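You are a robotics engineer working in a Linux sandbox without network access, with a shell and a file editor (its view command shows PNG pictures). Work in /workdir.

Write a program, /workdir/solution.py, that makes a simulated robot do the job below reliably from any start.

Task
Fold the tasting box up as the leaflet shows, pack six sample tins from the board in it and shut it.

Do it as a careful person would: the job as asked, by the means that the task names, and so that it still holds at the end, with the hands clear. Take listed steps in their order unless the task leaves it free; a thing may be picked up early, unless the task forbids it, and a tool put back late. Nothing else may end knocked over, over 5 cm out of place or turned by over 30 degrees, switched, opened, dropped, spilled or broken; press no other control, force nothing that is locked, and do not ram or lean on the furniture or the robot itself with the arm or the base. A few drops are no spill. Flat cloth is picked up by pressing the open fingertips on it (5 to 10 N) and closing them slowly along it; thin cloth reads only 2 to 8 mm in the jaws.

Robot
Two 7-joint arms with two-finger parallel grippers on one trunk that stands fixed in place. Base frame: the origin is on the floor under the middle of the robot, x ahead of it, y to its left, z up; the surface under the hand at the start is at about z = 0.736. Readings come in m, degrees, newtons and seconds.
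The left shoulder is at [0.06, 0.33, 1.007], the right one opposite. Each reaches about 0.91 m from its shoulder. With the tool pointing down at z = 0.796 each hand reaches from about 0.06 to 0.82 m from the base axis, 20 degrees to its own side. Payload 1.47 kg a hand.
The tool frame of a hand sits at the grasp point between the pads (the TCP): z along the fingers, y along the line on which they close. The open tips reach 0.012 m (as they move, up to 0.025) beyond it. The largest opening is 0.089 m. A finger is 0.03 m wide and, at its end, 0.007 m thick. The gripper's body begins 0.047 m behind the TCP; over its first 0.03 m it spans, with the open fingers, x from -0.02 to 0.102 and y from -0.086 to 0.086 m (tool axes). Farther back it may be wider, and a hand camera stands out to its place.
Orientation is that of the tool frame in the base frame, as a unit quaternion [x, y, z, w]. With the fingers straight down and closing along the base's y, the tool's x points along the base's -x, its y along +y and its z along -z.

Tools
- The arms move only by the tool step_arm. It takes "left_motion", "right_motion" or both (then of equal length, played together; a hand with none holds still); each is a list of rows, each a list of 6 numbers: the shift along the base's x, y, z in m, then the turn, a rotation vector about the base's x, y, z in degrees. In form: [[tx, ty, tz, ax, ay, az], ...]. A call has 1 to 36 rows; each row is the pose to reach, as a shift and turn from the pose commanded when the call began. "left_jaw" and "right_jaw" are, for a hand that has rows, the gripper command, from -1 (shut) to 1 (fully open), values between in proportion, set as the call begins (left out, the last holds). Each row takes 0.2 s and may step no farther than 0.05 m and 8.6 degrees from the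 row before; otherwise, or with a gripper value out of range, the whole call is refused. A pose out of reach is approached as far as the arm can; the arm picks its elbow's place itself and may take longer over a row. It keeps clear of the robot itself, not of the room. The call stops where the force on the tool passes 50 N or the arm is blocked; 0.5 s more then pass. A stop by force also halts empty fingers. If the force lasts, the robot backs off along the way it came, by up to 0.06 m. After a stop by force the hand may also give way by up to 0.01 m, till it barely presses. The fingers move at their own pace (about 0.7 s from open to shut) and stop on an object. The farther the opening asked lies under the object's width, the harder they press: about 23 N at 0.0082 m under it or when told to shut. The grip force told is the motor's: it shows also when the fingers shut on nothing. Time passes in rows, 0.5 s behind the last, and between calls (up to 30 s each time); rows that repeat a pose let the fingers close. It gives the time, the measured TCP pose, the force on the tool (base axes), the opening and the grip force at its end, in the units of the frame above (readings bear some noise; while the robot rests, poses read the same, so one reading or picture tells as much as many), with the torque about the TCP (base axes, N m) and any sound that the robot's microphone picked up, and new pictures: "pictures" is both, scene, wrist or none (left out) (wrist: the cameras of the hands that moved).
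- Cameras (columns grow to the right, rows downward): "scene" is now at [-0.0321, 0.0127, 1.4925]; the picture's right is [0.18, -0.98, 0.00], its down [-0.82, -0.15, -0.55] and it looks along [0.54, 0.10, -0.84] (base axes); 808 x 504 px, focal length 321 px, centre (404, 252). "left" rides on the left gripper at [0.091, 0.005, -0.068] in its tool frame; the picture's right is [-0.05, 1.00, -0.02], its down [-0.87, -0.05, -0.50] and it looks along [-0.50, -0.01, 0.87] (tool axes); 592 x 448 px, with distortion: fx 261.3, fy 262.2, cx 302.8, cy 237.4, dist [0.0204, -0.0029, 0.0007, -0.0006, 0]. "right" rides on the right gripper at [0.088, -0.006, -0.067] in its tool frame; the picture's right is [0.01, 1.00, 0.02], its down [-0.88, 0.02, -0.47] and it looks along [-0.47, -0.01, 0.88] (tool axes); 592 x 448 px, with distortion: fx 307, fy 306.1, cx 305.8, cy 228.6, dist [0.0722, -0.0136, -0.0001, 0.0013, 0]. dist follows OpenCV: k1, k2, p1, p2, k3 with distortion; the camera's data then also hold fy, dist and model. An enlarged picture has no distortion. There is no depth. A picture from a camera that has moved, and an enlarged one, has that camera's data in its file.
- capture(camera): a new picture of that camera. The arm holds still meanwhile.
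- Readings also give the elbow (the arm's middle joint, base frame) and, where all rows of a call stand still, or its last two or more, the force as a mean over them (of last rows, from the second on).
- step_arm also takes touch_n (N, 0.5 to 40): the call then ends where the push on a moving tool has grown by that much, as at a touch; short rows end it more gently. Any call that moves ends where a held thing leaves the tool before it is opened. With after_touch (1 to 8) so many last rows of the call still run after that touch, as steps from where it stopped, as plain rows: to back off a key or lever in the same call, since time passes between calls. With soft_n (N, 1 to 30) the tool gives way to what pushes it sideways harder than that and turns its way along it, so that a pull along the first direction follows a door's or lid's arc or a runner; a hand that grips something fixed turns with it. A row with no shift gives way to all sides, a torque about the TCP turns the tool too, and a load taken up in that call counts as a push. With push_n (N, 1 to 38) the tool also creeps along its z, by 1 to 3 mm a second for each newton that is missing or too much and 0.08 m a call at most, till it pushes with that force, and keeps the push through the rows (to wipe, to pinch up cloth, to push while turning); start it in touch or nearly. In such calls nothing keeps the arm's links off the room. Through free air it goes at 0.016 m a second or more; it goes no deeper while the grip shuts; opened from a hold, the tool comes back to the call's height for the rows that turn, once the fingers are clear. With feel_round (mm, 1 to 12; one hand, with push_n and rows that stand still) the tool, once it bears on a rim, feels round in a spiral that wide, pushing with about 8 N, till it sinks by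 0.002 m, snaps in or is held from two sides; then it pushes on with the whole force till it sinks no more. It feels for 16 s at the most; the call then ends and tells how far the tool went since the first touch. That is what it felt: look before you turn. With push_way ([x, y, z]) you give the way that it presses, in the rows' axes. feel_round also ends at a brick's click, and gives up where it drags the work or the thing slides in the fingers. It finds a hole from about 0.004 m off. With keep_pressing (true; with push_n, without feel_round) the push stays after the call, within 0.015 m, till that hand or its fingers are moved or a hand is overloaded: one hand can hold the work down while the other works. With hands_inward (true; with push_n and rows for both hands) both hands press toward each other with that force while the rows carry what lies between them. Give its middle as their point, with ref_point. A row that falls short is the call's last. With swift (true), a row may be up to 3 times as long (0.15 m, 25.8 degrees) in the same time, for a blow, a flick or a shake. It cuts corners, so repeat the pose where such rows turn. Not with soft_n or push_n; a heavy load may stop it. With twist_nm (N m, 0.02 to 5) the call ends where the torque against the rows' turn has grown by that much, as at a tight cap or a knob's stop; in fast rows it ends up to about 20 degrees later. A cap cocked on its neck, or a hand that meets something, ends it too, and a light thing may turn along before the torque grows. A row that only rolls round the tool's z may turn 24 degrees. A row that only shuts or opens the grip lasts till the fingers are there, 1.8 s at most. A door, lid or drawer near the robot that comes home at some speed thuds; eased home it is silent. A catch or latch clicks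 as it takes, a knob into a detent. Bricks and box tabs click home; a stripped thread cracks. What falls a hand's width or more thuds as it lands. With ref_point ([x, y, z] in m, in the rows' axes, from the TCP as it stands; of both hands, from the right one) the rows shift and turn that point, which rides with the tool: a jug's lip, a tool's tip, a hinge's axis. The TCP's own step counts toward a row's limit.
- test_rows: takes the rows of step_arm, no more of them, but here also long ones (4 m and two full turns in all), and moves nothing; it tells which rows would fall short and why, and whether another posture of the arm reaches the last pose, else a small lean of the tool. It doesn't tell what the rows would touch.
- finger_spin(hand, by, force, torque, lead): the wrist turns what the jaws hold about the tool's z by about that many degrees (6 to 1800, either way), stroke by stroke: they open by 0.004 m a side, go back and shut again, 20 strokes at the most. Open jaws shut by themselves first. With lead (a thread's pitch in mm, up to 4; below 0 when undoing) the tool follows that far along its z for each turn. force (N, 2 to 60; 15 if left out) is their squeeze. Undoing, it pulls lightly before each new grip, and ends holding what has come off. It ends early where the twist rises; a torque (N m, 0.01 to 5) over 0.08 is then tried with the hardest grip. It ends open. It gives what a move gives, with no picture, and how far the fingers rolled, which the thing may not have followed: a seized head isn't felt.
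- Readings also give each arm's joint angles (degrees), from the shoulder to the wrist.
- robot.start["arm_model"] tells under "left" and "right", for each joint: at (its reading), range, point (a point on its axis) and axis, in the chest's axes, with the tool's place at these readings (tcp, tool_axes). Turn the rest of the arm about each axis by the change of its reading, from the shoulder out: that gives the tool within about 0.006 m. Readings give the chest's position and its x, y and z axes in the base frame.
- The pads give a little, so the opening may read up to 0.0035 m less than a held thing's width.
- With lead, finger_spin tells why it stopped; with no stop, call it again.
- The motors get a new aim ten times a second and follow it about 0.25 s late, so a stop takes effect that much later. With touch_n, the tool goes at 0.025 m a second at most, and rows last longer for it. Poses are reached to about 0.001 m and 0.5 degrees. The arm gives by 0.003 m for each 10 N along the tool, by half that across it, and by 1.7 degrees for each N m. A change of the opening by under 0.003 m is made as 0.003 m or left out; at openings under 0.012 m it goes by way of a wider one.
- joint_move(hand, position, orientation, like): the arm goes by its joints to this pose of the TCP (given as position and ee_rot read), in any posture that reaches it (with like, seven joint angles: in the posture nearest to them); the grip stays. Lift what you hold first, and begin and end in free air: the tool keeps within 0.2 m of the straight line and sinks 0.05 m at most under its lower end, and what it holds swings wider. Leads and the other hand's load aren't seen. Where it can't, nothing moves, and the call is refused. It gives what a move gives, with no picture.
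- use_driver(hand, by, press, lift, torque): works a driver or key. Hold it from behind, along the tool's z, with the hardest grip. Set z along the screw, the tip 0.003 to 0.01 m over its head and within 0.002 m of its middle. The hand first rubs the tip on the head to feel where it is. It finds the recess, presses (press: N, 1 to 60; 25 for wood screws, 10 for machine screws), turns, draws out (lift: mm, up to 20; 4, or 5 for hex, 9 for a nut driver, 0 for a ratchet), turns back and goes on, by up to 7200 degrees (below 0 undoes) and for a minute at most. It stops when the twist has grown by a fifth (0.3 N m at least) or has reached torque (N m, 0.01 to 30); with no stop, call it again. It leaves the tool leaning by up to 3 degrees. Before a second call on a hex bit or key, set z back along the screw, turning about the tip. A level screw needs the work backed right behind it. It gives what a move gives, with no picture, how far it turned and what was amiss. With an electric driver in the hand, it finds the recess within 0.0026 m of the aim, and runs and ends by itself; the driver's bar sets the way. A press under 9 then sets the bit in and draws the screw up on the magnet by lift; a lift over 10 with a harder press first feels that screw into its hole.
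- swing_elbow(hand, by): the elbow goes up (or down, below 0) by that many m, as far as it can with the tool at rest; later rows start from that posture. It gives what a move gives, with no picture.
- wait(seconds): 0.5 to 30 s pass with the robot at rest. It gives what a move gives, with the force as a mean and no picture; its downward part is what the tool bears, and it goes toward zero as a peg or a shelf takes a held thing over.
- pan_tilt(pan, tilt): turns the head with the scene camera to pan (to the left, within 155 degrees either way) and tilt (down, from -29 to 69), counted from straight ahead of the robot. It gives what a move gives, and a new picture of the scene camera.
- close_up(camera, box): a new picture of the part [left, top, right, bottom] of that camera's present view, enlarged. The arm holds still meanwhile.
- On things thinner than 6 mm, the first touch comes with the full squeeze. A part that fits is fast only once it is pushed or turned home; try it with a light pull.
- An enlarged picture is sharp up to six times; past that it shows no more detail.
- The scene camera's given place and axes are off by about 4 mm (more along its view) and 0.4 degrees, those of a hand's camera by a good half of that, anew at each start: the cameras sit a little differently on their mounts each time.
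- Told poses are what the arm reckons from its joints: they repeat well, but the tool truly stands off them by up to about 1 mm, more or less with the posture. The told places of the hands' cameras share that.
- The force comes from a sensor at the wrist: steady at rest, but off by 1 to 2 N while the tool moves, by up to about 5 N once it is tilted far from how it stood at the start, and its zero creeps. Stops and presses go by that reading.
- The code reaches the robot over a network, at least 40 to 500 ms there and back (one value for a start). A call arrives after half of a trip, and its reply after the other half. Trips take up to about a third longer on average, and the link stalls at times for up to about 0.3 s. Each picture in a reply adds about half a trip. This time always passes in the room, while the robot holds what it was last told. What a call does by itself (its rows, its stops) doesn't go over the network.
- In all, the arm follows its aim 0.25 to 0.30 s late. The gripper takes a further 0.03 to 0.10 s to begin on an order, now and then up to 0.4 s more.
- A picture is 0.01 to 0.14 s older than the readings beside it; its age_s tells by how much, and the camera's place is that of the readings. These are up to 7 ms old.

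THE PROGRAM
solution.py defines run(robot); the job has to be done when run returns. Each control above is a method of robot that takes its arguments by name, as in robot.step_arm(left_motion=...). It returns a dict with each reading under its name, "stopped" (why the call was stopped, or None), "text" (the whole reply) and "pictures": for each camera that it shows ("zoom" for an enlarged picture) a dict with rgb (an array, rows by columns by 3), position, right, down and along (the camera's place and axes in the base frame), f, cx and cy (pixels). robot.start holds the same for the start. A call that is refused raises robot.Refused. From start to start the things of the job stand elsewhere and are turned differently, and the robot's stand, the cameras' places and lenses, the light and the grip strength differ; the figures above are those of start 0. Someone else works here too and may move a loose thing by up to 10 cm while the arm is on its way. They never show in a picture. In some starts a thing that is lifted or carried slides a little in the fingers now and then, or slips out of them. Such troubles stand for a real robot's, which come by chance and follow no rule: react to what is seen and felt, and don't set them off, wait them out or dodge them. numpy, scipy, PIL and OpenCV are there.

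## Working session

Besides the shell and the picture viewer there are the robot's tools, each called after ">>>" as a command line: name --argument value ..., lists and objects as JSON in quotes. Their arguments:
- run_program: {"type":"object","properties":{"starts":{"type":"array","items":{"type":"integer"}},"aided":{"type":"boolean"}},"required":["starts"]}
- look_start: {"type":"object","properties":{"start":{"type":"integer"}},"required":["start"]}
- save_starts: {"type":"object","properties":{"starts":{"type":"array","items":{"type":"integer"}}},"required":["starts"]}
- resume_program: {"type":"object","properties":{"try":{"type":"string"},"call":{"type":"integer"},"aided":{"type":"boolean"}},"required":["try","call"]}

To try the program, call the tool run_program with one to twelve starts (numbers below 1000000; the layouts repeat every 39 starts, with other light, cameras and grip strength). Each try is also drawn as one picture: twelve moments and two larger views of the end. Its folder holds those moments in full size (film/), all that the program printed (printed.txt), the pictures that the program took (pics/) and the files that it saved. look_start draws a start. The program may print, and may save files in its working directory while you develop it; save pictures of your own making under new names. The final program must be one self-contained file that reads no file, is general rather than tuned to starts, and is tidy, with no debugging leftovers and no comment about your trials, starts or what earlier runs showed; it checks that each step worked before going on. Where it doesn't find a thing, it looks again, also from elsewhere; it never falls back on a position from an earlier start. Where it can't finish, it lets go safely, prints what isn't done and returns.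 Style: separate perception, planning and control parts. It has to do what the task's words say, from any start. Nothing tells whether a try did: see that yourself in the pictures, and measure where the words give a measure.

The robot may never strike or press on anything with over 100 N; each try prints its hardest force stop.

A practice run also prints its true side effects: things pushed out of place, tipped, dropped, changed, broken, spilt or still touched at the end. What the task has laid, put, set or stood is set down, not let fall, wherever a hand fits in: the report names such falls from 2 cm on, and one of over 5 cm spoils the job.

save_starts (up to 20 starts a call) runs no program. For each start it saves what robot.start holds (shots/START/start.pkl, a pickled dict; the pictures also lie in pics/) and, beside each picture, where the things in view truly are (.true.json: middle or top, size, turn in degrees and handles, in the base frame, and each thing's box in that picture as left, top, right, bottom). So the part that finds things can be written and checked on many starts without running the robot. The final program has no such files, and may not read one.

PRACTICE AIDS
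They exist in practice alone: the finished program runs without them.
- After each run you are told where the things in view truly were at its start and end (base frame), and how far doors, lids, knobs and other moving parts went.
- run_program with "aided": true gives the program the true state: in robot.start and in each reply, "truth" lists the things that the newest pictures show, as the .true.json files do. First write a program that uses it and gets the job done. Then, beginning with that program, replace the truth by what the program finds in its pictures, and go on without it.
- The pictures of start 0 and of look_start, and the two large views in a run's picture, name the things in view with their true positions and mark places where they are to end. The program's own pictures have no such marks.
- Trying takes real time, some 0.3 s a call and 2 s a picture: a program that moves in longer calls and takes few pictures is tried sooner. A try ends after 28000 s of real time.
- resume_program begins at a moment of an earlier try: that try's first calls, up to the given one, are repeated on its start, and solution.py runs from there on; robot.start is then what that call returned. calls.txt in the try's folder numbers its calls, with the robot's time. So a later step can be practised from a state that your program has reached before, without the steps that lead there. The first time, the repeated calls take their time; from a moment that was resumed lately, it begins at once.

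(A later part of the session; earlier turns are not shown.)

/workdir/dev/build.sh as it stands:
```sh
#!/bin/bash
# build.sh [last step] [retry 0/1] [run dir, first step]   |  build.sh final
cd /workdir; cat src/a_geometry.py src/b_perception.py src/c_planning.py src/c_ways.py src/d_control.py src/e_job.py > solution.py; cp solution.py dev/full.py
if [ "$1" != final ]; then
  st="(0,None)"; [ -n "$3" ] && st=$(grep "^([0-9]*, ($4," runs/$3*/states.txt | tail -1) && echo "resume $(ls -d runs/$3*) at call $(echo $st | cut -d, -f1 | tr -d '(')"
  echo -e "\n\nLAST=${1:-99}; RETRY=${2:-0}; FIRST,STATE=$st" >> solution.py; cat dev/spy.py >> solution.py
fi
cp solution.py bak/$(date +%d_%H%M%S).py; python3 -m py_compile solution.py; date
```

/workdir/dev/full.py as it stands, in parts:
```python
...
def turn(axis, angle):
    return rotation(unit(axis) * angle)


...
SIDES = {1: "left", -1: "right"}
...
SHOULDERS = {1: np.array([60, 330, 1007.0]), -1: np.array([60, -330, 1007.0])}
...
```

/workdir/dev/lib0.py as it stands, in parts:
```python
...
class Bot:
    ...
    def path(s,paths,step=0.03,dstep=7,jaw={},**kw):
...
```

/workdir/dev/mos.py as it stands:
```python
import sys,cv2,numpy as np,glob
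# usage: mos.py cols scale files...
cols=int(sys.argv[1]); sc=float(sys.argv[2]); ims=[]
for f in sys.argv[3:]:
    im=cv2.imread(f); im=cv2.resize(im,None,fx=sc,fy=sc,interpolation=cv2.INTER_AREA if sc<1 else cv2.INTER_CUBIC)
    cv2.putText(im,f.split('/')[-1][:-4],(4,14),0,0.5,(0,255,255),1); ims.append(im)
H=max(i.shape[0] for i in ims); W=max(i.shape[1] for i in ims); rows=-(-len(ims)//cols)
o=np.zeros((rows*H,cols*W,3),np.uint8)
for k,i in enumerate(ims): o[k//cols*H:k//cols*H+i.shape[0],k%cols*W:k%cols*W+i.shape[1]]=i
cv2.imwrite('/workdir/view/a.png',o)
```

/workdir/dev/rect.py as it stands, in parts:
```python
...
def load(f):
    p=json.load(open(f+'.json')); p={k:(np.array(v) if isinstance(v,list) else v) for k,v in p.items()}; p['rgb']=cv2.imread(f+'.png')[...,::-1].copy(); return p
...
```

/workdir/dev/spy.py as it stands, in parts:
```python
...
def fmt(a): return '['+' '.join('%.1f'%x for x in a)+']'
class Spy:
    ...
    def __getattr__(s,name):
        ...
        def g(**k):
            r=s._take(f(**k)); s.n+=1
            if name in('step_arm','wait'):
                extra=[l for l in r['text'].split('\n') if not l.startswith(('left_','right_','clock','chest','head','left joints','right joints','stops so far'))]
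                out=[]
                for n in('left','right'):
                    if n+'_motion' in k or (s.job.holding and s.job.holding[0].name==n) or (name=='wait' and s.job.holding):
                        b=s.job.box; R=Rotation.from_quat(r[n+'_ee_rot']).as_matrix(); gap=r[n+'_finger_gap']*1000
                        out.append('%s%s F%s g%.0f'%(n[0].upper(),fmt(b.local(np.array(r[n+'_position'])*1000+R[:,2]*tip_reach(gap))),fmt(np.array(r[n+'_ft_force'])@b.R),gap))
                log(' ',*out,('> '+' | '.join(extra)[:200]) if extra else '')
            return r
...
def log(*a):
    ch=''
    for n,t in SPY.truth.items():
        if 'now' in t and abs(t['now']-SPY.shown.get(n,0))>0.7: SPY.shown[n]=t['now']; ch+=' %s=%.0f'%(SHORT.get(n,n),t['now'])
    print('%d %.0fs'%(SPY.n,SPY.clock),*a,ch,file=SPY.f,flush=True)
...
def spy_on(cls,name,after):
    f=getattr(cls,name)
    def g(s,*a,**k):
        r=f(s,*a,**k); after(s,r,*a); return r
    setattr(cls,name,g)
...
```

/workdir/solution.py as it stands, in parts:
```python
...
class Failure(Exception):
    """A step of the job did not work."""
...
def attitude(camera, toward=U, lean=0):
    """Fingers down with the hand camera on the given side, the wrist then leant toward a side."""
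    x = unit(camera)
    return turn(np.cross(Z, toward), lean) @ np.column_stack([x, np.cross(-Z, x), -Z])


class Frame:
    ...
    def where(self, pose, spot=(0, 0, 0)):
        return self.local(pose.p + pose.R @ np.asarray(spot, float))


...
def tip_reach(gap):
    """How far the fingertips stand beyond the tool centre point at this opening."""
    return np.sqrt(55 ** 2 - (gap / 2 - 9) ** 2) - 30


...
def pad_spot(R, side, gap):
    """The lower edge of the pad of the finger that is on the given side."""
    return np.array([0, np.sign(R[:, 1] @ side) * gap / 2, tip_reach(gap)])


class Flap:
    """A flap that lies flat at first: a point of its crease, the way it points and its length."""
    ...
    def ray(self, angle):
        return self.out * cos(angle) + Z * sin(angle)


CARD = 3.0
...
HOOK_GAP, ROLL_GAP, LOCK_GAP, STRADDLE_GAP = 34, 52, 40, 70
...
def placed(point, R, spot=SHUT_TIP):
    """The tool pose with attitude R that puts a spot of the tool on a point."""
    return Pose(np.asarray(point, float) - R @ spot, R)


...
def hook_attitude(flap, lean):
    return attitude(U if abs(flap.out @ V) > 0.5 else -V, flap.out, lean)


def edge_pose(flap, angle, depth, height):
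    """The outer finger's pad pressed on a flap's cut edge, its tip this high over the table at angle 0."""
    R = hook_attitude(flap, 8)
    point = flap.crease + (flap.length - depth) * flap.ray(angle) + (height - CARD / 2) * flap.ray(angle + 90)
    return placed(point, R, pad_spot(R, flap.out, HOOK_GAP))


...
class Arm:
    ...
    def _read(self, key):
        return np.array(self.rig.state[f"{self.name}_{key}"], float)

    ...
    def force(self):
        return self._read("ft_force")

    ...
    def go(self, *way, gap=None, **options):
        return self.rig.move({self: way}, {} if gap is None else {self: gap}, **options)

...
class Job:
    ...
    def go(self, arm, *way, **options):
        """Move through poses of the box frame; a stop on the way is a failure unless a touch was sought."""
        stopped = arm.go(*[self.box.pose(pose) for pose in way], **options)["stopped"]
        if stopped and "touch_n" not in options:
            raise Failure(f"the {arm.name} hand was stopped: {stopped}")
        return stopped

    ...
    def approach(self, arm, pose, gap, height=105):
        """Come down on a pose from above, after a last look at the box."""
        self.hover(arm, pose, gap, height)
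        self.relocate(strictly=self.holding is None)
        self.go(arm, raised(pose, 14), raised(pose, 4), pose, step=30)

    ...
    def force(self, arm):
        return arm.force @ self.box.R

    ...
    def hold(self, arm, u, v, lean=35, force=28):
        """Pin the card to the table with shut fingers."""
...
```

```bash
cd /workdir && cat >> dev/spy.py <<'E'
DATA=[]
def note_move(s,r,ways,*a):
    for arm in ways:
        if not r['stopped']: DATA.append(dict(n=SPY.n,side=arm.side,aim=tuple(arm.aim),pose=tuple(arm.pose),F=arm.force,T=arm._read('wrist_torque'),q=arm._read('joint angles'),elbow=arm._read('elbow'),gap=arm.gap))
    pickle.dump(DATA,open('moves.pkl','wb'))
spy_on(Rig,'move',note_move)
E
python3 - <<'E'
s=open('dev/spy.py').read()
s=s.replace("if n+'_motion' in k or (s.job.holding and s.job.holding[0].name==n) or (name=='wait' and s.job.holding):","if n+'_motion' in k or (name=='wait' and s.job.holding) or np.abs(np.subtract(r[n+'_position'],s.shown.get(n,r[n+'_position']))).max()>0.0015:\n                        s.shown[n]=r[n+'_position']")
open('dev/spy.py','w').write(s)
E
dev/build.sh 9 0 048_start4 8; cat >> solution.py <<'E'
def tweak(j):
    def lift_edge(arm,flap,top):
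        j.approach(arm, edge_pose(flap, 0, -5, 5.5), HOOK_GAP)
        arm.aim = arm.pose
        def g(d,h,a=0):
            j.go(arm, edge_pose(flap, a, d, h), step=3); log('   cmd',d,h,a,fmt(j.box.where(arm.pose)-edge_pose(flap,a,d,h).p))
        g(-5,2); g(-5,1); g(-5,0); g(-5,-1); g(-5,-2)
        height = j.box.where(arm.pose)[2] - edge_pose(flap, 0, -5, 0).p[2] + 0.2
        for d in (-5,-3,-1,0,1,2,3,4,6,8): g(d,height)
        SPY.close_up(camera='right',box=[150,200,450,448])
        for a in (3,6,10,20,30): g(8,height,a)
        raise Failure('x')
    j.lift_edge=lift_edge
E
```

```text
resume runs/048_start4 at call 138
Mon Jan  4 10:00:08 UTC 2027
```

>>> resume_program --try "048_start4" --call 138 --aided true

```text
start 4: the program ran to its end; ended at 288 s after 27 calls; force stops 1, the hardest at 50 N; side effects: taster is still touched; picture: runs/049_start4/film.png
truly, at the start (base frame, m): tasting box middle [0.473, 0.15, 0.75], turned 50.0 degrees; sample tin middle [0.518, -0.18, 0.768], turned 18.0 degrees; tasting box inside top [0.471, 0.151, 0.752], turned 50.0 degrees; sample tin middle [0.43, -0.165, 0.768], turned -145.0 degrees; sample tin middle [0.504, -0.074, 0.768], turned -15.0 degrees; sample tin middle [0.409, -0.105, 0.768], turned -137.0 degrees; sample tin middle [0.356, -0.183, 0.768], turned 79.0 degrees; sample tin middle [0.345, -0.097, 0.768], turned -23.0 degrees; tasting box left side middle [0.402, 0.065, 0.75], turned to 0.0 degrees (shut 90.0, open 0.0); tasting box left front ear middle [0.475, 0.004, 0.75], turned to -0.0 degrees (shut 90.0, open 0.0); tasting box front wall middle [0.544, 0.09, 0.75], turned to -0.0 degrees (shut 90.0, open 0.0); tasting box wall top middle [0.565,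 0.072, 0.75], turned to -0.0 degrees (shut 90.0, open 0.0); tasting box inner wall middle [0.586, 0.055, 0.75], turned to 0.0 degrees (shut 90.0, open 0.0); tasting box left back ear middle [0.331, 0.124, 0.75], turned to 0.0 degrees (shut 90.0, open 0.0); burr spring middle [0.505, -0.426, 0.755], turned -33.0 degrees; tasting box back wall middle [0.401, 0.209, 0.75], turned to -0.0 degrees (shut 90.0, open 0.0)
truly, at the end (base frame, m): tasting box middle [0.458, 0.17, 0.75], turned 4.0 degrees; sample tin middle [0.518, -0.18, 0.768], turned 18.0 degrees; tasting box inside top [0.458, 0.172, 0.752], turned 4.0 degrees; sample tin middle [0.43, -0.165, 0.768], turned -145.0 degrees; sample tin middle [0.504, -0.074, 0.768], turned -15.0 degrees; sample tin middle [0.409, -0.105, 0.768], turned -137.0 degrees; sample tin middle [0.356, -0.183, 0.768], turned 79.0 degrees; sample tin middle [0.345, -0.097, 0.768], turned -23.0 degrees; tasting box back wall middle [0.45, 0.263, 0.75], turned to 0.0 degrees (shut 90.0, open 0.0); tasting box inner wall middle [0.469, 0.023, 0.75], turned to 0.1 degrees (shut 90.0, open 0.0); tasting box wall top middle [0.467, 0.05, 0.75], turned to -0.1 degrees (shut 90.0, open 0.0); tasting box left back ear middle [0.394, 0.234, 0.773], turned to 84.3 degrees (shut 90.0, open 0.0); tasting box right back ear middle [0.511, 0.244, 0.773], turned to 83.1 degrees (shut 90.0, open 0.0); tasting box front wall middle [0.465, 0.077, 0.75], turned to 0.0 degrees (shut 90.0, open 0.0); tasting box left front ear middle [0.406, 0.097, 0.773], turned to 82.6 degrees (shut 90.0, open 0.0); tasting box right front ear middle [0.52, 0.105, 0.773], turned to 82.3 degrees (shut 90.0, open 0.0)
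truly, parts that move: tasting box left side turns from 90 (shut) to 0 (open) degrees: 0 at the start, 0 to 160 on the way, 91.9 at the end; tasting box left front ear turns from 90 (shut) to 0 (open) degrees: -0 at the start, -75.2 to 82.6 on the way, 82.6 at the end; tasting box front wall turns from 90 (shut) to 0 (open) degrees: -0 at the start, -0 to -0 on the way, 0 at the end; tasting box wall top turns from 90 (shut) to 0 (open) degrees: -0 at the start, -0.1 to -0 on the way, -0.1 at the end; tasting box inner wall turns from 90 (shut) to 0 (open) degrees: 0 at the start, 0 to 0.1 on the way, 0.1 at the end; tasting box left back ear turns from 90 (shut) to 0 (open) degrees: 0 at the start, -75.1 to 84.4 on the way, 84.3 at the end; tasting box back wall turns from 90 (shut) to 0 (open) degrees: -0 at the start, -0 to -0 on the way, 0 at the end; tasting box right lid wing turns from 90 (shut) to 0 (open) degrees: 0 at the start, 0 to 0 on the way, 0 at the end
FAIL 8 Failure('x')
bw=0 Lbe=84 Rbe=83 Rs=92 Rfe=82 Ls=92 lid=-0 Lfe=83 in=0 top=-0 fw=0
```

```bash
cd /workdir && cut -c1-150 runs/049_start4/log.txt | grep -v "File\|^  \|^$" | paste -sd' ' | sed 's/ \+/ /g; s/\] \([0-9]* [0-9]*s R\)/]\n\1/g'
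```

```text
139 262s STEP 8 fold_front_wall Lbe=84 Rbe=83 Rs=92 Rfe=82 Ls=92 Lfe=83 140 263s R[-34.2 -110.4 83.6] F[-0.6 1.2 -0.6] g0 141 265s R[-157.4 -1.0 80.2] F[0.1 0.1 -0.3] g34 142 265s fit [457.6 169.0 94.4] q1.00 err[-0.4 -1.0 -0.8 0.4]
143 267s R[-156.6 -0.2 7.4] F[0.1 0.4 -0.5] g34 144 268s R[-156.6 -0.2 4.7] F[0.1 0.2 -0.3] g34 144 268s cmd -5 2 0 [-0.0 -0.3 0.4]
145 269s R[-156.6 0.2 3.7] F[0.6 0.7 -0.4] g34 145 269s cmd -5 1 0 [0.2 0.2 0.4]
146 270s R[-156.7 -0.8 3.5] F[0.2 0.3 1.2] g34 146 270s cmd -5 0 0 [0.1 -0.7 1.2]
147 271s R[-156.6 -0.8 3.5] F[0.2 0.4 3.3] g34 147 271s cmd -5 -1 0 [0.2 -0.7 2.2]
148 272s R[-156.6 -0.8 3.4] F[-0.4 1.5 5.4] g34 148 272s cmd -5 -2 0 [0.2 -0.7 3.1]
149 273s R[-157.0 -0.1 3.5] F[0.2 0.1 0.0] g34 149 273s cmd -5 1.2665916389675338 0 [-0.1 -0.1 -0.1]
150 274s R[-154.9 -0.3 3.6] F[0.3 0.5 -0.4] g34 150 274s cmd -3 1.2665916389675338 0 [-0.0 -0.3 -0.0]
151 275s R[-152.8 -0.5 3.9] F[0.2 0.5 -0.3] g34 151 275s cmd -1 1.2665916389675338 0 [-0.0 -0.4 0.3]
152 276s R[-152.1 0.2 3.9] F[0.3 0.5 -0.5] g34 152 276s cmd 0 1.2665916389675338 0 [-0.3 0.2 0.3]
153 277s R[-151.3 -0.2 4.2] F[-0.3 0.6 -0.1] g34 153 277s cmd 1 1.2665916389675338 0 [-0.4 -0.1 0.6]
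154 278s R[-150.2 -0.9 5.2] F[-1.1 1.6 2.8] g34 154 278s cmd 2 1.2665916389675338 0 [-0.4 -0.9 1.6]
155 279s R[-150.2 -0.9 5.3] F[-1.9 1.3 3.3] g34 155 279s cmd 3 1.2665916389675338 0 [-1.3 -0.9 1.7]
156 280s R[-149.3 -1.1 5.7] F[-2.6 0.9 3.6] g34 156 280s cmd 4 1.2665916389675338 0 [-1.4 -1.1 2.1]
157 281s R[-147.8 -1.3 6.0] F[-2.5 0.5 3.5] g34 157 281s cmd 6 1.2665916389675338 0 [-1.9 -1.2 2.4]
158 282s R[-144.6 -1.4 6.2] F[-1.9 0.2 2.9] g34 158 282s cmd 8 1.2665916389675338 0 [-0.7 -1.3 2.6]
160 283s R[-143.9 -0.4 6.2] F[0.2 -0.1 1.4] g34 160 283s cmd 8 1.2665916389675338 3 [-0.1 -0.4 0.5]
161 284s R[-143.3 0.5 7.3] F[0.5 0.4 -0.2] g34 161 284s cmd 8 1.2665916389675338 6 [0.4 0.6 -0.6]
162 285s R[-143.3 -0.3 10.2] F[0.0 0.6 -0.2] g34 162 285s cmd 8 1.2665916389675338 10 [-0.1 -0.2 -0.5]
163 286s R[-141.3 -0.4 17.7] F[0.1 0.3 -0.4] g34 163 286s cmd 8 1.2665916389675338 20 [0.1 -0.4 0.1]
164 288s R[-138.4 -0.1 24.0] F[0.0 0.4 -0.4] g34 164 288s cmd 8 1.2665916389675338 30 [0.1 -0.1 -0.1] 164 288s FAIL Traceback (most recent call last): <run_path>.Failure: x 164 288s END 
```

```bash
cd /workdir && ls runs/049_start4/pics/*.png; python3 dev/mos.py 1 1.5 $(ls runs/049_start4/pics/*.png | tail -2 | head -1)
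```

```text
runs/049_start4/pics/172_scene.png
runs/049_start4/pics/175_zoom.png
runs/049_start4/pics/193_zoom.png
runs/049_start4/pics/199_zoom.png
```

View /workdir/view/a.png

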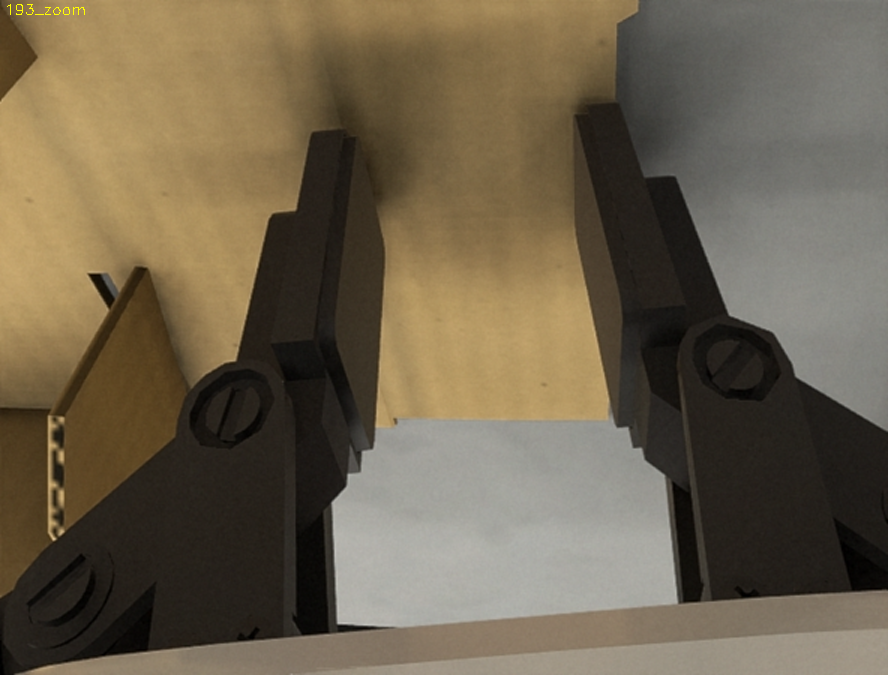

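```bash
cd /workdir && dev/build.sh 9 0 048_start4 8; cat >> solution.py <<'E'
def edge_pose(flap, angle, depth, height):
    R = hook_attitude(flap, -3)
    point = flap.crease + (flap.length - depth) * flap.ray(angle) + (height - CARD / 2) * flap.ray(angle + 90)
    return placed(point, R, np.array([0,-6*np.sign(R[:,1]@flap.out),tip_reach(0)]))
def tweak(j):
    def lift(arm,flap,top):
        j.approach(arm, edge_pose(flap, 0, -5, 5.5), 0)
        arm.aim = arm.pose
        def g(d,h,a=0):
            j.go(arm, edge_pose(flap, a, d, h), step=3); log('   cmd',d,round(h,1),a,fmt(j.box.where(arm.pose)-edge_pose(flap,a,d,h).p))
        g(-5,1); g(-5,-1)
        height = j.box.where(arm.pose)[2] - edge_pose(flap, 0, -5, 0).p[2] + 0.3
        for d in (-5,-1,1,3,5,7): g(d,height)
        for a in (3,6,10,15,20,30,40): g(7,height,a)
        for d in (6,5,4,3,2): g(d,height,40)
    def lift_edge(arm,flap,top):
        lift(arm,flap,top)
        j.hold(j.right,150,-40,26)
        lift(j.left,Flap(197,82.3,V,39.6),45)
        lift(j.left,Flap(245, 25, U, 41),45)
        raise Failure('x')
    j.lift_edge=lift_edge
E
cat > dev/ex.sh <<'E'
#!/bin/bash
grep -v "File\|^  \|^$" /workdir/runs/$1*/log.txt | cut -d' ' -f3- | cut -c1-150 | paste -sd'~' | sed 's/ \+/ /g; s/~ cmd/ cmd/g; s/~/\n/g'
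E
chmod +x dev/ex.sh
```

```text
resume runs/048_start4 at call 138
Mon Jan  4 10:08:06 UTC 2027
```

>>> resume_program --try "048_start4" --call 138 --aided true

```text
start 4: the program ran to its end; ended at 351 s after 81 calls; force stops 0; side effects: taster lid is still touched; picture: runs/050_start4/film.png
truly, at the start (base frame, m): tasting box middle [0.473, 0.15, 0.75], turned 50.0 degrees; sample tin middle [0.518, -0.18, 0.768], turned 18.0 degrees; tasting box inside top [0.471, 0.151, 0.752], turned 50.0 degrees; sample tin middle [0.43, -0.165, 0.768], turned -145.0 degrees; sample tin middle [0.504, -0.074, 0.768], turned -15.0 degrees; sample tin middle [0.409, -0.105, 0.768], turned -137.0 degrees; sample tin middle [0.356, -0.183, 0.768], turned 79.0 degrees; sample tin middle [0.345, -0.097, 0.768], turned -23.0 degrees; tasting box left side middle [0.402, 0.065, 0.75], turned to 0.0 degrees (shut 90.0, open 0.0); tasting box left front ear middle [0.475, 0.004, 0.75], turned to -0.0 degrees (shut 90.0, open 0.0); tasting box front wall middle [0.544, 0.09, 0.75], turned to -0.0 degrees (shut 90.0, open 0.0); tasting box wall top middle [0.565, 0.072, 0.75], turned to -0.0 degrees (shut 90.0, open 0.0); tasting box inner wall middle [0.586, 0.055, 0.75], turned to 0.0 degrees (shut 90.0, open 0.0); tasting box left back ear middle [0.331, 0.124, 0.75], turned to 0.0 degrees (shut 90.0, open 0.0); burr spring middle [0.505, -0.426, 0.755], turned -33.0 degrees; tasting box back wall middle [0.401, 0.209, 0.75], turned to -0.0 degrees (shut 90.0, open 0.0)
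truly, at the end (base frame, m): tasting box middle [0.457, 0.176, 0.75], turned 5.0 degrees; tasting box inside top [0.457, 0.178, 0.752], turned 5.0 degrees; sample tin middle [0.43, -0.165, 0.768], turned -145.0 degrees; sample tin middle [0.504, -0.074, 0.768], turned -15.0 degrees; sample tin middle [0.409, -0.105, 0.768], turned -137.0 degrees; sample tin middle [0.356, -0.183, 0.768], turned 79.0 degrees; sample tin middle [0.345, -0.097, 0.768], turned -23.0 degrees; tasting box lid flap middle [0.435, 0.44, 0.75], turned to 0.0 degrees (shut 90.0, open 0.0); tasting box lid middle [0.442, 0.357, 0.75], turned to 0.0 degrees (shut 90.0, open 0.0); tasting box back wall middle [0.449, 0.269, 0.75], turned to -0.0 degrees (shut 90.0, open 0.0); tasting box right lid wing middle [0.542, 0.368, 0.75], turned to 0.1 degrees (shut 90.0, open 0.0); tasting box right back ear middle [0.51, 0.25, 0.774], turned to 83.1 degrees (shut 90.0, open 0.0); tasting box left back ear middle [0.393, 0.239, 0.774], turned to 84.3 degrees (shut 90.0, open 0.0); tasting box left lid wing middle [0.342, 0.351, 0.75], turned to 0.0 degrees (shut 90.0, open 0.0); tasting box right side middle [0.543, 0.183, 0.774], turned to 91.3 degrees (shut 90.0, open 0.0); tasting box left side middle [0.372, 0.169, 0.774], turned to 91.3 degrees (shut 90.0, open 0.0)
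truly, parts that move: tasting box left side turns from 90 (shut) to 0 (open) degrees: 0 at the start, 0 to 92 on the way, 91.3 at the end; tasting box left front ear turns from 90 (shut) to 0 (open) degrees: -0 at the start, -0 to 82.6 on the way, 82.6 at the end; tasting box front wall turns from 90 (shut) to 0 (open) degrees: -0 at the start, -0 to 6.6 on the way, 0.2 at the end; tasting box wall top turns from 90 (shut) to 0 (open) degrees: -0 at the start, -0.2 to 12 on the way, -0.2 at the end; tasting box inner wall turns from 90 (shut) to 0 (open) degrees: 0 at the start, -0.1 to 11.5 on the way, -0.1 at the end; tasting box left back ear turns from 90 (shut) to 0 (open) degrees: 0 at the start, 0 to 84.4 on the way, 84.3 at the end; tasting box back wall turns from 90 (shut) to 0 (open) degrees: -0 at the start, -0 to 0.1 on the way, -0 at the end; tasting box right back ear turns from 90 (shut) to 0 (open) degrees: 83.1 at the start, 83.1 to 83.1 on the way, 83.1 at the end
FAIL 8 Failure('x')
bw=-0 Lbe=84 Rbe=83 Rs=91 Rfe=82 Ls=91 lid=0 Lfe=83 in=-0 top=-0 fw=0 tuck=0 Lw=0 Rw=0
```

```bash
cd /workdir && dev/ex.sh 050
```

```text
STEP 8 fold_front_wall Lbe=84 Rbe=83 Rs=92 Rfe=82 Ls=92 Lfe=83
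 R[-34.4 -110.9 83.1] F[-0.2 0.6 -0.6] g0 
 R[-179.0 0.6 81.1] F[0.3 0.2 -0.4] g0 
 fit [457.5 169.0 94.4] q1.00 err[-0.5 -1.0 -0.8 0.4] 
 R[-179.9 0.3 6.5] F[0.3 0.2 -0.2] g0 
 R[-179.1 -0.6 0.4] F[0.5 0.2 0.3] g0  cmd -5 1 0 [0.6 -0.5 -0.9] 
 R[-179.3 -0.6 0.4] F[-0.0 0.8 3.2] g0  cmd -5 -1 0 [0.3 -0.5 1.1] 
 R[-179.4 -0.6 0.4] F[0.4 -0.4 1.6] g0  cmd -5 0.4 0 [0.3 -0.5 -0.3] 
 R[-176.7 -0.6 0.6] F[-1.5 0.3 2.8] g0  cmd -1 0.4 0 [-1.0 -0.6 -0.1] 
 R[-175.1 -0.2 0.6] F[-2.3 0.3 3.1] g0  cmd 1 0.4 0 [-1.4 -0.2 -0.1] 
 R[-174.8 -0.3 0.6] F[-4.2 1.1 3.7] g0  cmd 3 0.4 0 [-3.1 -0.2 -0.1] 
 R[-174.3 -0.2 0.6] F[-7.2 3.4 5.1] g0  cmd 5 0.4 0 [-4.5 -0.3 -0.1] 
 R[-173.9 -0.4 0.6] F[-9.8 3.2 5.7] g0  cmd 7 0.4 0 [-6.0 -0.4 -0.1] 
 R[-174.1 -0.8 0.6] F[-7.2 -0.8 -0.2] g0  cmd 7 0.4 3 [-6.2 -0.8 -2.3] 
 R[-173.6 -0.7 2.2] F[-8.3 0.7 -0.1] g0  cmd 7 0.4 6 [-5.8 -0.7 -2.9] 
 R[-173.3 -0.7 6.0] F[-8.1 -1.0 0.1] g0 in=2 top=2 fw=1 cmd 7 0.4 10 [-5.9 -0.6 -2.0] 
 R[-172.7 -0.8 9.5] F[-8.0 1.0 0.3] g0 in=3 top=3 fw=2 cmd 7 0.4 15 [-6.0 -0.8 -2.1] 
 R[-171.9 -0.9 13.0] F[-8.0 1.0 0.3] g0 in=4 top=4 fw=3 cmd 7 0.4 20 [-6.2 -0.8 -2.1] 
 R[-170.4 -1.0 19.3] F[-9.3 0.8 1.0] g0 in=7 top=7 fw=4 cmd 7 0.4 30 [-7.5 -1.0 -2.6] 
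 R[-167.0 -1.2 26.1] F[-11.6 1.6 2.7] g0 in=11 top=12 cmd 7 0.4 40 [-8.0 -1.1 -1.9] 
 R[-166.8 -1.3 27.3] F[-9.0 0.2 1.7] g0  cmd 6 0.4 40 [-7.2 -1.2 -1.3] 
 R[-166.6 -1.3 27.8] F[-8.7 0.3 1.6] g0  cmd 5 0.4 40 [-6.2 -1.3 -1.4] 
 R[-166.0 -1.2 28.3] F[-7.7 0.2 1.4] g0 fw=5 cmd 4 0.4 40 [-4.9 -1.2 -1.6] 
 R[-166.2 -1.2 29.4] F[-6.2 -0.3 1.0] g0 fw=6 cmd 3 0.4 40 [-4.4 -1.3 -1.1] 
 R[-166.4 -1.2 29.7] F[-5.5 0.2 0.7] g0 Rs=91 Ls=91 in=10 fw=7 cmd 2 0.4 40 [-3.8 -1.3 -1.5] 
 L[41.3 7.3 69.6] F[0.1 0.2 0.3] g0 R[-162.2 -0.7 30.1] F[0.3 0.4 0.0] g0 in=-0 top=-0 fw=0
 L[339.6 -40.6 130.4] F[0.1 0.1 0.3] g0 
 R[-162.1 -0.5 79.4] F[0.2 0.7 -0.2] g0 
 R[155.7 -40.4 84.3] F[-0.1 0.8 -0.3] g0 
 fit [454.8 171.9 94.6] q1.00 err[-0.2 -1.1 -0.8 -0.4] 
 R[155.5 -39.7 7.0] F[0.1 0.8 -0.3] g0 
 R[158.4 -42.0 3.7] F[-4.7 5.2 22.4] g0 
 fit [456.8 174.8 94.7] q1.00 err[-0.2 -1.2 -0.8 -0.3] 
 L[196.2 132.4 80.7] F[0.1 -0.1 0.2] g0 
 fit [457.1 173.5 94.5] q0.98 err[0.1 -2.5 -0.8 -0.5] 
 L[196.4 132.0 5.7] F[0.1 -0.1 0.4] g0 
 L[197.0 133.9 2.0] F[0.3 -0.3 0.3] g0  cmd -5 1 0 [0.0 1.0 0.7] 
 L[196.8 133.0 1.3] F[0.9 1.1 4.4] g0  cmd -5 -1 0 [-0.1 0.2 2.0] 
 L[196.5 133.5 1.6] F[-0.0 -0.1 0.3] g0  cmd -5 1.3 0 [-0.5 0.6 -0.0] 
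 L[197.3 128.8 2.2] F[-0.0 -0.2 -0.1] g0  cmd -1 1.3 0 [0.3 -0.1 0.6] 
 L[197.2 128.1 1.5] F[-0.7 2.3 0.4] g0  cmd 1 1.3 0 [0.3 1.1 -0.1] 
 L[196.9 124.4 3.8] F[1.2 1.5 4.4] g0  cmd 3 1.3 0 [-0.1 -0.5 2.2] 
 L[196.9 122.4 3.9] F[-0.7 2.8 5.4] g0  cmd 5 1.3 0 [-0.1 -0.5 2.3] 
 L[197.1 120.7 3.9] F[-0.2 3.0 6.1] g0  cmd 7 1.3 0 [0.1 -0.2 2.3] 
 L[197.1 120.7 4.0] F[0.8 1.2 2.7] g0  cmd 7 1.3 3 [0.1 -0.1 0.7] 
 L[197.8 121.8 4.7] F[-0.1 -0.2 0.0] g0  cmd 7 1.3 6 [0.8 1.0 -0.3] 
 L[197.4 121.1 7.1] F[-0.0 -0.2 -0.2] g0  cmd 7 1.3 10 [0.4 0.7 -0.2] 
 L[197.7 120.7 9.5] F[-0.1 -0.2 -0.1] g0  cmd 7 1.3 15 [0.7 0.8 -0.5] 
 L[197.5 119.8 12.9] F[-0.0 -0.3 0.1] g0  cmd 7 1.3 20 [0.5 0.9 0.1] 
 L[197.5 117.8 18.0] F[-0.0 -0.1 -0.2] g0  cmd 7 1.3 30 [0.6 1.2 0.1] 
 L[197.9 114.3 22.5] F[-0.0 -0.3 0.2] g0  cmd 7 1.3 40 [0.9 0.9 -0.1] 
 L[197.5 114.5 23.1] F[-0.1 -0.3 0.0] g0  cmd 6 1.3 40 [0.5 0.3 -0.2] 
 L[198.0 115.8 23.9] F[0.1 -0.2 0.3] g0  cmd 5 1.3 40 [1.0 0.9 0.0] 
 L[197.6 116.1 24.3] F[0.2 -0.0 0.2] g0  cmd 4 1.3 40 [0.6 0.3 -0.2] 
 L[197.6 117.0 25.5] F[0.2 -0.1 0.3] g0  cmd 3 1.3 40 [0.6 0.6 0.3] 
 L[197.3 118.1 25.7] F[0.3 -0.0 0.5] g0  cmd 2 1.3 40 [0.3 0.8 -0.1] 
 L[197.4 119.1 80.7] F[-0.2 -0.1 0.3] g0 
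 L[297.5 23.8 81.2] F[-0.1 -0.5 0.3] g0 
 fit [457.1 175.1 94.7] q1.00 err[0.1 -0.9 -0.8 -0.3] 
 L[297.0 24.2 5.7] F[0.1 -0.0 0.1] g0 
 L[297.8 24.9 1.7] F[-0.1 -0.1 0.1] g0  cmd -5 1 0 [0.7 -0.3 0.4] 
 L[297.6 24.7 1.3] F[-0.3 1.8 5.0] g0  cmd -5 -1 0 [0.6 -0.4 2.0] 
 L[297.4 25.2 1.7] F[-0.1 -0.3 0.0] g0  cmd -5 1.3 0 [0.3 0.1 0.1] 
 L[293.1 24.7 1.9] F[0.3 -0.3 0.7] g0  cmd -1 1.3 0 [0.0 -0.5 0.3] 
 L[292.7 24.7 1.8] F[2.7 -0.2 1.2] g0  cmd 1 1.3 0 [1.5 -0.4 0.2] 
 L[290.4 24.1 3.8] F[3.2 0.8 5.2] g0  cmd 3 1.3 0 [1.3 -1.0 2.2] 
 L[288.8 24.1 3.8] F[2.9 -0.1 4.7] g0  cmd 5 1.3 0 [1.7 -0.9 2.2] 
 L[285.7 23.8 3.9] F[2.1 0.1 3.8] g0  cmd 7 1.3 0 [0.5 -1.3 2.3] 
 L[285.0 24.8 4.2] F[0.3 -1.1 1.9] g0  cmd 7 1.3 3 [-0.0 -0.3 0.8] 
 L[284.8 24.8 5.5] F[-0.0 -0.3 0.0] g0  cmd 7 1.3 6 [-0.1 -0.4 0.3] 
 L[284.5 24.2 7.9] F[-0.1 0.0 0.1] g0  cmd 7 1.3 10 [-0.1 -1.0 0.4] 
 L[284.2 25.0 10.8] F[0.3 0.1 -0.1] g0  cmd 7 1.3 15 [0.2 -0.2 0.4] 
 L[282.8 24.8 13.6] F[0.3 -0.5 -0.1] g0  cmd 7 1.3 20 [-0.3 -0.3 0.4] 
 L[280.3 24.7 19.2] F[-0.1 -0.3 0.0] g0  cmd 7 1.3 30 [-0.4 -0.4 0.6] 
 L[277.7 25.1 23.2] F[-0.1 -0.2 -0.1] g0  cmd 7 1.3 40 [0.4 -0.1 -0.3] 
 L[278.3 24.7 24.5] F[0.0 0.0 -0.2] g0  cmd 6 1.3 40 [0.2 -0.5 0.3] 
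 L[279.1 25.3 24.8] F[-0.0 -0.3 0.2] g0  cmd 5 1.3 40 [0.3 0.2 0.0] 
 L[279.8 24.8 25.3] F[0.1 -0.1 -0.1] g0  cmd 4 1.3 40 [0.2 -0.4 -0.1] 
 L[280.9 24.6 26.7] F[0.5 -0.1 -0.1] g0  cmd 3 1.3 40 [0.5 -0.6 0.6] 
 L[281.1 24.8 26.8] F[-0.0 -0.6 0.2] g0  cmd 2 1.3 40 [-0.0 -0.3 0.1] 
FAIL Traceback (most recent call last):


END 
```

```bash
cd /workdir && dev/build.sh 9 0 048_start4 8; cat >> solution.py <<'E'
def tweak(j):
    def test(arm,flap,name,R,gap,spot):
        P=lambda d,h: placed(flap.crease+(flap.length-d)*flap.out+(h-1.5)*Z,R,spot)
        j.approach(arm,P(-4,5.5),gap,60); arm.aim=arm.pose
        z=lambda:j.box.where(arm.pose)[2]-P(0,0).p[2]
        d=lambda:(P(0,0).p-j.box.where(arm.pose))@flap.out
        j.go(arm,P(-4,-1),step=3); z0=z(); out='%s seat %.1f:'%(name,z0)
        for c in (-1.5,0,0.5,1,1.6):
            j.go(arm,P(-4,z0+2),P(-4,z0+c),P(-1,z0+c),step=5); z1=z()-z0
            j.go(arm,P(6,z0+c),step=2); F=j.force(arm)
            out+=' | %.1f>%.1f d%.1f F%.0f,%.0f'%(z1,z()-z0,d(),F@flap.out,F[2])
        print(out,file=open('out.txt','a'))
    def lift_edge(arm,flap,top):
        j.hold(j.right,150,-40,26,36)
        for flap in (Flap(197,82.3,V,39.6),Flap(245,25,U,41)):
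            for lean,gap in((8,34),(3,80)):
                R=hook_attitude(flap,lean); test(j.left,flap,'pad%d'%lean,R,gap,pad_spot(R,flap.out,gap))
            for lean in(4,-3,-15):
                R=hook_attitude(flap,lean); test(j.left,flap,'back%d'%lean,R,0,np.array([0,-7*np.sign(R[:,1]@flap.out),tip_reach(0)]))
        for lean in(2,-3):
            R=attitude(U,U,lean); test(j.left,flap,'side%d'%lean,R,0,np.array([-15,0,tip_reach(0)]))
        raise Failure('x')
    j.lift_edge=lift_edge
E
```

```text
resume runs/048_start4 at call 138
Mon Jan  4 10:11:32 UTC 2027
```

>>> resume_program --try "048_start4" --call 138 --aided true

```text
start 4: the program ran to its end; ended at 306 s after 32 calls; force stops 0; side effects: taster lid is still touched; picture: runs/051_start4/film.png
truly, at the start (base frame, m): tasting box middle [0.473, 0.15, 0.75], turned 50.0 degrees; sample tin middle [0.518, -0.18, 0.768], turned 18.0 degrees; tasting box inside top [0.471, 0.151, 0.752], turned 50.0 degrees; sample tin middle [0.43, -0.165, 0.768], turned -145.0 degrees; sample tin middle [0.504, -0.074, 0.768], turned -15.0 degrees; sample tin middle [0.409, -0.105, 0.768], turned -137.0 degrees; sample tin middle [0.356, -0.183, 0.768], turned 79.0 degrees; sample tin middle [0.345, -0.097, 0.768], turned -23.0 degrees; tasting box left side middle [0.402, 0.065, 0.75], turned to 0.0 degrees (shut 90.0, open 0.0); tasting box left front ear middle [0.475, 0.004, 0.75], turned to -0.0 degrees (shut 90.0, open 0.0); tasting box front wall middle [0.544, 0.09, 0.75], turned to -0.0 degrees (shut 90.0, open 0.0); tasting box wall top middle [0.565, 0.072, 0.75], turned to -0.0 degrees (shut 90.0, open 0.0); tasting box inner wall middle [0.586, 0.055, 0.75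], turned to 0.0 degrees (shut 90.0, open 0.0); tasting box left back ear middle [0.331, 0.124, 0.75], turned to 0.0 degrees (shut 90.0, open 0.0); burr spring middle [0.505, -0.426, 0.755], turned -33.0 degrees; tasting box back wall middle [0.401, 0.209, 0.75], turned to -0.0 degrees (shut 90.0, open 0.0)
truly, at the end (base frame, m): tasting box middle [0.457, 0.176, 0.75], turned 5.0 degrees; tasting box inside top [0.457, 0.178, 0.752], turned 5.0 degrees; sample tin middle [0.43, -0.165, 0.768], turned -145.0 degrees; sample tin middle [0.504, -0.074, 0.768], turned -15.0 degrees; sample tin middle [0.409, -0.105, 0.768], turned -137.0 degrees; sample tin middle [0.356, -0.183, 0.768], turned 79.0 degrees; sample tin middle [0.345, -0.097, 0.768], turned -23.0 degrees; tasting box left lid wing middle [0.343, 0.351, 0.75], turned to 0.3 degrees (shut 90.0, open 0.0); tasting box lid middle [0.443, 0.357, 0.75], turned to 0.1 degrees (shut 90.0, open 0.0); tasting box back wall middle [0.45, 0.269, 0.75], turned to -0.1 degrees (shut 90.0, open 0.0); tasting box right lid wing middle [0.542, 0.368, 0.75], turned to 0.2 degrees (shut 90.0, open 0.0); tasting box right back ear middle [0.511, 0.25, 0.773], turned to 83.1 degrees (shut 90.0, open 0.0); tasting box lid flap middle [0.436, 0.44, 0.75], turned to 0.0 degrees (shut 90.0, open 0.0); tasting box left back ear middle [0.393, 0.239, 0.773], turned to 84.3 degrees (shut 90.0, open 0.0); tasting box right side middle [0.543, 0.183, 0.774], turned to 91.9 degrees (shut 90.0, open 0.0); tasting box left side middle [0.372, 0.169, 0.774], turned to 91.9 degrees (shut 90.0, open 0.0)
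truly, parts that move: tasting box left side turns from 90 (shut) to 0 (open) degrees: 0 at the start, 0 to 92 on the way, 91.9 at the end; tasting box left front ear turns from 90 (shut) to 0 (open) degrees: -0 at the start, -0 to 82.6 on the way, 82.6 at the end; tasting box front wall turns from 90 (shut) to 0 (open) degrees: -0 at the start, -0 to -0 on the way, 0 at the end; tasting box wall top turns from 90 (shut) to 0 (open) degrees: -0 at the start, -0.1 to -0 on the way, -0.1 at the end; tasting box inner wall turns from 90 (shut) to 0 (open) degrees: 0 at the start, 0 to 0.1 on the way, 0.1 at the end; tasting box left back ear turns from 90 (shut) to 0 (open) degrees: 0 at the start, 0 to 84.4 on the way, 84.3 at the end; tasting box back wall turns from 90 (shut) to 0 (open) degrees: -0 at the start, -0.1 to -0 on the way, -0.1 at the end; tasting box right back ear turns from 90 (shut) to 0 (open) degrees: 83.1 at the start, 83.1 to 83.1 on the way, 83.1 at the end
FAIL 8 Failure('the left hand was stopped: stopped in row 3 (left hand): the held thing left the tool; the commanded pose is now the measured one')
bw=-0 Lbe=84 Rbe=83 Rs=92 Rfe=82 Ls=92 lid=0 Lfe=83 fw=0 top=-0 in=0 tuck=0 Lw=0 Rw=0
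```

```bash
cd /workdir && cat runs/051*/out.txt
```

```text
pad8 seat 1.9: | -0.1>-0.4 d1.2 F11,12 | 0.0>-0.3 d1.1 F8,6 | 0.4>-0.4 d1.3 F8,5 | 0.8>-0.1 d1.3 F7,2 | 1.2>2.5 d5.5 F3,4
```

```bash
cd /workdir && sed -i 's/^def tweak(j):/def tweak(j):\n    j.go=lambda arm,*w,**k: arm.go(*[j.box.pose(p) for p in w],**k)["stopped"] and arm.go(j.box.pose(w[-1]),**k)/' solution.py
```

```text
(no output)
```

>>> resume_program --try "048_start4" --call 138 --aided true

```text
start 4: the program ran to its end; ended at 538 s after 192 calls; force stops 0; side effects: taster lid is still touched; taster flap is still touched; picture: runs/052_start4/film.png
truly, at the start (base frame, m): tasting box middle [0.473, 0.15, 0.75], turned 50.0 degrees; sample tin middle [0.518, -0.18, 0.768], turned 18.0 degrees; tasting box inside top [0.471, 0.151, 0.752], turned 50.0 degrees; sample tin middle [0.43, -0.165, 0.768], turned -145.0 degrees; sample tin middle [0.504, -0.074, 0.768], turned -15.0 degrees; sample tin middle [0.409, -0.105, 0.768], turned -137.0 degrees; sample tin middle [0.356, -0.183, 0.768], turned 79.0 degrees; sample tin middle [0.345, -0.097, 0.768], turned -23.0 degrees; tasting box left side middle [0.402, 0.065, 0.75], turned to 0.0 degrees (shut 90.0, open 0.0); tasting box left front ear middle [0.475, 0.004, 0.75], turned to -0.0 degrees (shut 90.0, open 0.0); tasting box front wall middle [0.544, 0.09, 0.75], turned to -0.0 degrees (shut 90.0, open 0.0); tasting box wall top middle [0.565, 0.072, 0.75], turned to -0.0 degrees (shut 90.0, open 0.0); tasting box inner wall middle [0.586, 0.055, 0.75], turned to 0.0 degrees (shut 90.0, open 0.0); tasting box left back ear middle [0.331, 0.124, 0.75], turned to 0.0 degrees (shut 90.0, open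 0.0); burr spring middle [0.505, -0.426, 0.755], turned -33.0 degrees; tasting box back wall middle [0.401, 0.209, 0.75], turned to -0.0 degrees (shut 90.0, open 0.0)
truly, at the end (base frame, m): tasting box middle [0.459, 0.177, 0.75], turned 5.0 degrees; tasting box inside top [0.459, 0.179, 0.752], turned 5.0 degrees; sample tin middle [0.43, -0.165, 0.768], turned -145.0 degrees; sample tin middle [0.504, -0.074, 0.768], turned -15.0 degrees; sample tin middle [0.409, -0.105, 0.768], turned -137.0 degrees; sample tin middle [0.356, -0.183, 0.768], turned 79.0 degrees; sample tin middle [0.345, -0.097, 0.768], turned -23.0 degrees; tasting box lid flap middle [0.437, 0.441, 0.753], turned to 7.6 degrees (shut 90.0, open 0.0); tasting box lid middle [0.444, 0.358, 0.75], turned to 0.1 degrees (shut 90.0, open 0.0); tasting box back wall middle [0.451, 0.27, 0.75], turned to -0.1 degrees (shut 90.0, open 0.0); tasting box right lid wing middle [0.543, 0.369, 0.75], turned to 0.3 degrees (shut 90.0, open 0.0); tasting box right back ear middle [0.512, 0.251, 0.773], turned to 83.1 degrees (shut 90.0, open 0.0); tasting box left back ear middle [0.394, 0.241, 0.773], turned to 84.3 degrees (shut 90.0, open 0.0); tasting box left lid wing middle [0.344, 0.353, 0.75], turned to 0.1 degrees (shut 90.0, open 0.0); tasting box right side middle [0.544, 0.184, 0.774], turned to 91.9 degrees (shut 90.0, open 0.0); tasting box left side middle [0.373, 0.171, 0.774], turned to 91.9 degrees (shut 90.0, open 0.0)
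truly, parts that move: tasting box left side turns from 90 (shut) to 0 (open) degrees: 0 at the start, 0 to 92 on the way, 91.9 at the end; tasting box left front ear turns from 90 (shut) to 0 (open) degrees: -0 at the start, -0 to 82.6 on the way, 82.6 at the end; tasting box front wall turns from 90 (shut) to 0 (open) degrees: -0 at the start, -0 to -0 on the way, 0 at the end; tasting box wall top turns from 90 (shut) to 0 (open) degrees: -0 at the start, -0.1 to -0 on the way, -0.1 at the end; tasting box inner wall turns from 90 (shut) to 0 (open) degrees: 0 at the start, 0 to 0.1 on the way, 0.1 at the end; tasting box left back ear turns from 90 (shut) to 0 (open) degrees: 0 at the start, 0 to 84.4 on the way, 84.3 at the end; tasting box back wall turns from 90 (shut) to 0 (open) degrees: -0 at the start, -0.1 to -0 on the way, -0.1 at the end; tasting box right back ear turns from 90 (shut) to 0 (open) degrees: 83.1 at the start, 83.1 to 83.1 on the way, 83.1 at the end
FAIL 8 Failure('x')
bw=-0 Lbe=84 Rbe=83 Rs=92 Rfe=82 Ls=92 lid=0 Lfe=83 fw=0 top=-0 in=0 tuck=8 Lw=0 Rw=0
```

```bash
cd /workdir && cat runs/052*/out.txt
```

```text
pad8 seat 1.9: | -0.1>-0.6 d1.4 F11,11 | 0.1>-0.4 d1.4 F9,6 | 0.2>-0.5 d1.7 F9,5 | 0.7>-0.2 d1.6 F8,4 | 1.5>2.6 d6.3 F2,5
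pad3 seat 0.9: | -0.8>-0.8 d0.9 F9,6 | 0.6>-0.9 d0.5 F10,4 | 0.6>-0.7 d0.5 F9,2 | 1.1>-0.7 d0.4 F8,2 | 1.4>-0.1 d0.2 F8,-0
back4 seat 1.8: | 0.0>2.0 d4.6 F8,14 | 0.0>2.2 d5.6 F5,9 | 0.3>2.2 d5.1 F4,7 | 0.7>2.6 d5.9 F3,6 | 1.9>2.6 d6.6 F2,3
back-3 seat 1.0: | 0.0>-0.1 d0.1 F12,12 | 0.1>-0.1 d0.1 F10,8 | -0.2>-0.2 d0.4 F10,6 | 0.6>-0.3 d0.3 F10,5 | 1.2>0.1 d0.5 F8,2
back-15 seat 0.3: | -0.1>-0.2 d-0.4 F12,12 | 0.2>-0.1 d-0.3 F11,5 | 1.2>0.1 d0.2 F11,6 | 1.1>2.6 d6.1 F2,4 | 2.1>2.6 d5.7 F1,3
pad8 seat 1.4: | 0.4>0.4 d1.3 F8,3 | 0.8>0.4 d1.4 F9,0 | 0.6>0.4 d1.7 F10,0 | 0.8>1.6 d1.4 F9,-0 | 1.4>3.3 d4.9 F2,4
pad3 seat 0.7: | 0.0>-0.4 d1.4 F11,2 | 0.3>-0.2 d1.2 F11,-0 | 0.5>-0.2 d1.2 F11,0 | 0.6>0.7 d1.4 F11,-0 | 0.9>1.6 d1.5 F11,-0
back4 seat 1.9: | -0.1>0.1 d1.3 F9,3 | 0.1>0.0 d1.6 F9,0 | 0.2>0.7 d1.4 F8,1 | 0.7>1.6 d1.8 F8,-0 | 1.0>2.1 d1.6 F8,0
back-3 seat 0.9: | -0.1>-0.1 d1.4 F11,3 | 0.1>1.3 d1.5 F10,0 | 0.4>1.2 d1.3 F11,1 | 0.8>2.1 d1.4 F11,0 | 1.8>2.5 d1.5 F9,0
back-15 seat 0.4: | -0.2>-0.1 d0.6 F12,3 | 0.1>0.0 d0.8 F11,-0 | 0.5>0.8 d0.9 F11,0 | 1.5>1.6 d0.9 F10,0 | 1.8>2.3 d0.7 F11,-0
side2 seat 2.2: | -0.1>-0.1 d0.6 F11,2 | -0.2>0.9 d0.6 F11,0 | 0.9>0.8 d0.7 F11,0 | 1.0>2.0 d1.0 F11,-0 | 2.0>1.9 d0.8 F11,-0
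side-3 seat 1.0: | 0.2>0.1 d0.8 F11,3 | 0.0>0.5 d0.8 F11,1 | 1.0>1.2 d0.9 F11,0 | 1.4>1.3 d0.8 F11,1 | 1.3>1.8 d1.0 F11,1
```

```bash
cd /workdir && cat > dev/comp.py <<'E'
import sys,pickle,glob; sys.path.insert(0,'dev')
from full import *
np.set_printoptions(suppress=True,precision=2,linewidth=170)
M=pickle.load(open('shots/4/start.pkl','rb'))['arm_model']
def jac(side,q,p):
    m=M[SIDES[side]]; R=np.eye(3); t=np.array([0,0,1.007]); J=[]
    for a,o,d in zip(m['axis'],m['point'],q-np.array(m['at'])):
        J.append([*np.cross(R@a,p/1000-(R@o+t)),*(R@a)]); R2=R@turn(a,d); t=t+(R-R2)@o; R=R2
    return np.array(J)
A=[];B=[];y=[]
for f in sys.argv[1:]:
    D=pickle.load(open(glob.glob(f'runs/{f}*/moves.pkl')[0],'rb'))
    for d in D:
        F=d['F']; p,R=d['pose']; ap,aR=d['aim']; tip=p+R[:,2]*24; e=tip-(ap+aR[:,2]*24)
        if not 4<np.linalg.norm(F)<20: continue
        J=jac(d['side'],d['q'],tip)[:,:3]; A.append((J*(J@F)[:,None]).T)
        rs=[(tip-c)/1000 for c in(SHOULDERS[d['side']],d['elbow']*1000,p-247*R[:,2])]
        B.append(np.transpose([r@r*F-r*(r@F) for r in rs])); y.append(e)
y=np.concatenate(y)
for X in(np.vstack(A),np.vstack(B)):
    c,_=optimize.nnls(X,y); print(len(y)//3,c,'rms',(X@c-y).reshape(-1,3).std(0),'of',y.reshape(-1,3).std(0))
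E
python3 dev/comp.py 049 050 052
```

```text
103 [     1.66      2.35      1.05      0.75      3.16      4.14 114694.79] rms [0.79 0.52 0.9 ] of [2.39 3.69 1.44]
103 [1.14 0.   4.98] rms [1.09 0.74 1.19] of [2.39 3.69 1.44]
```

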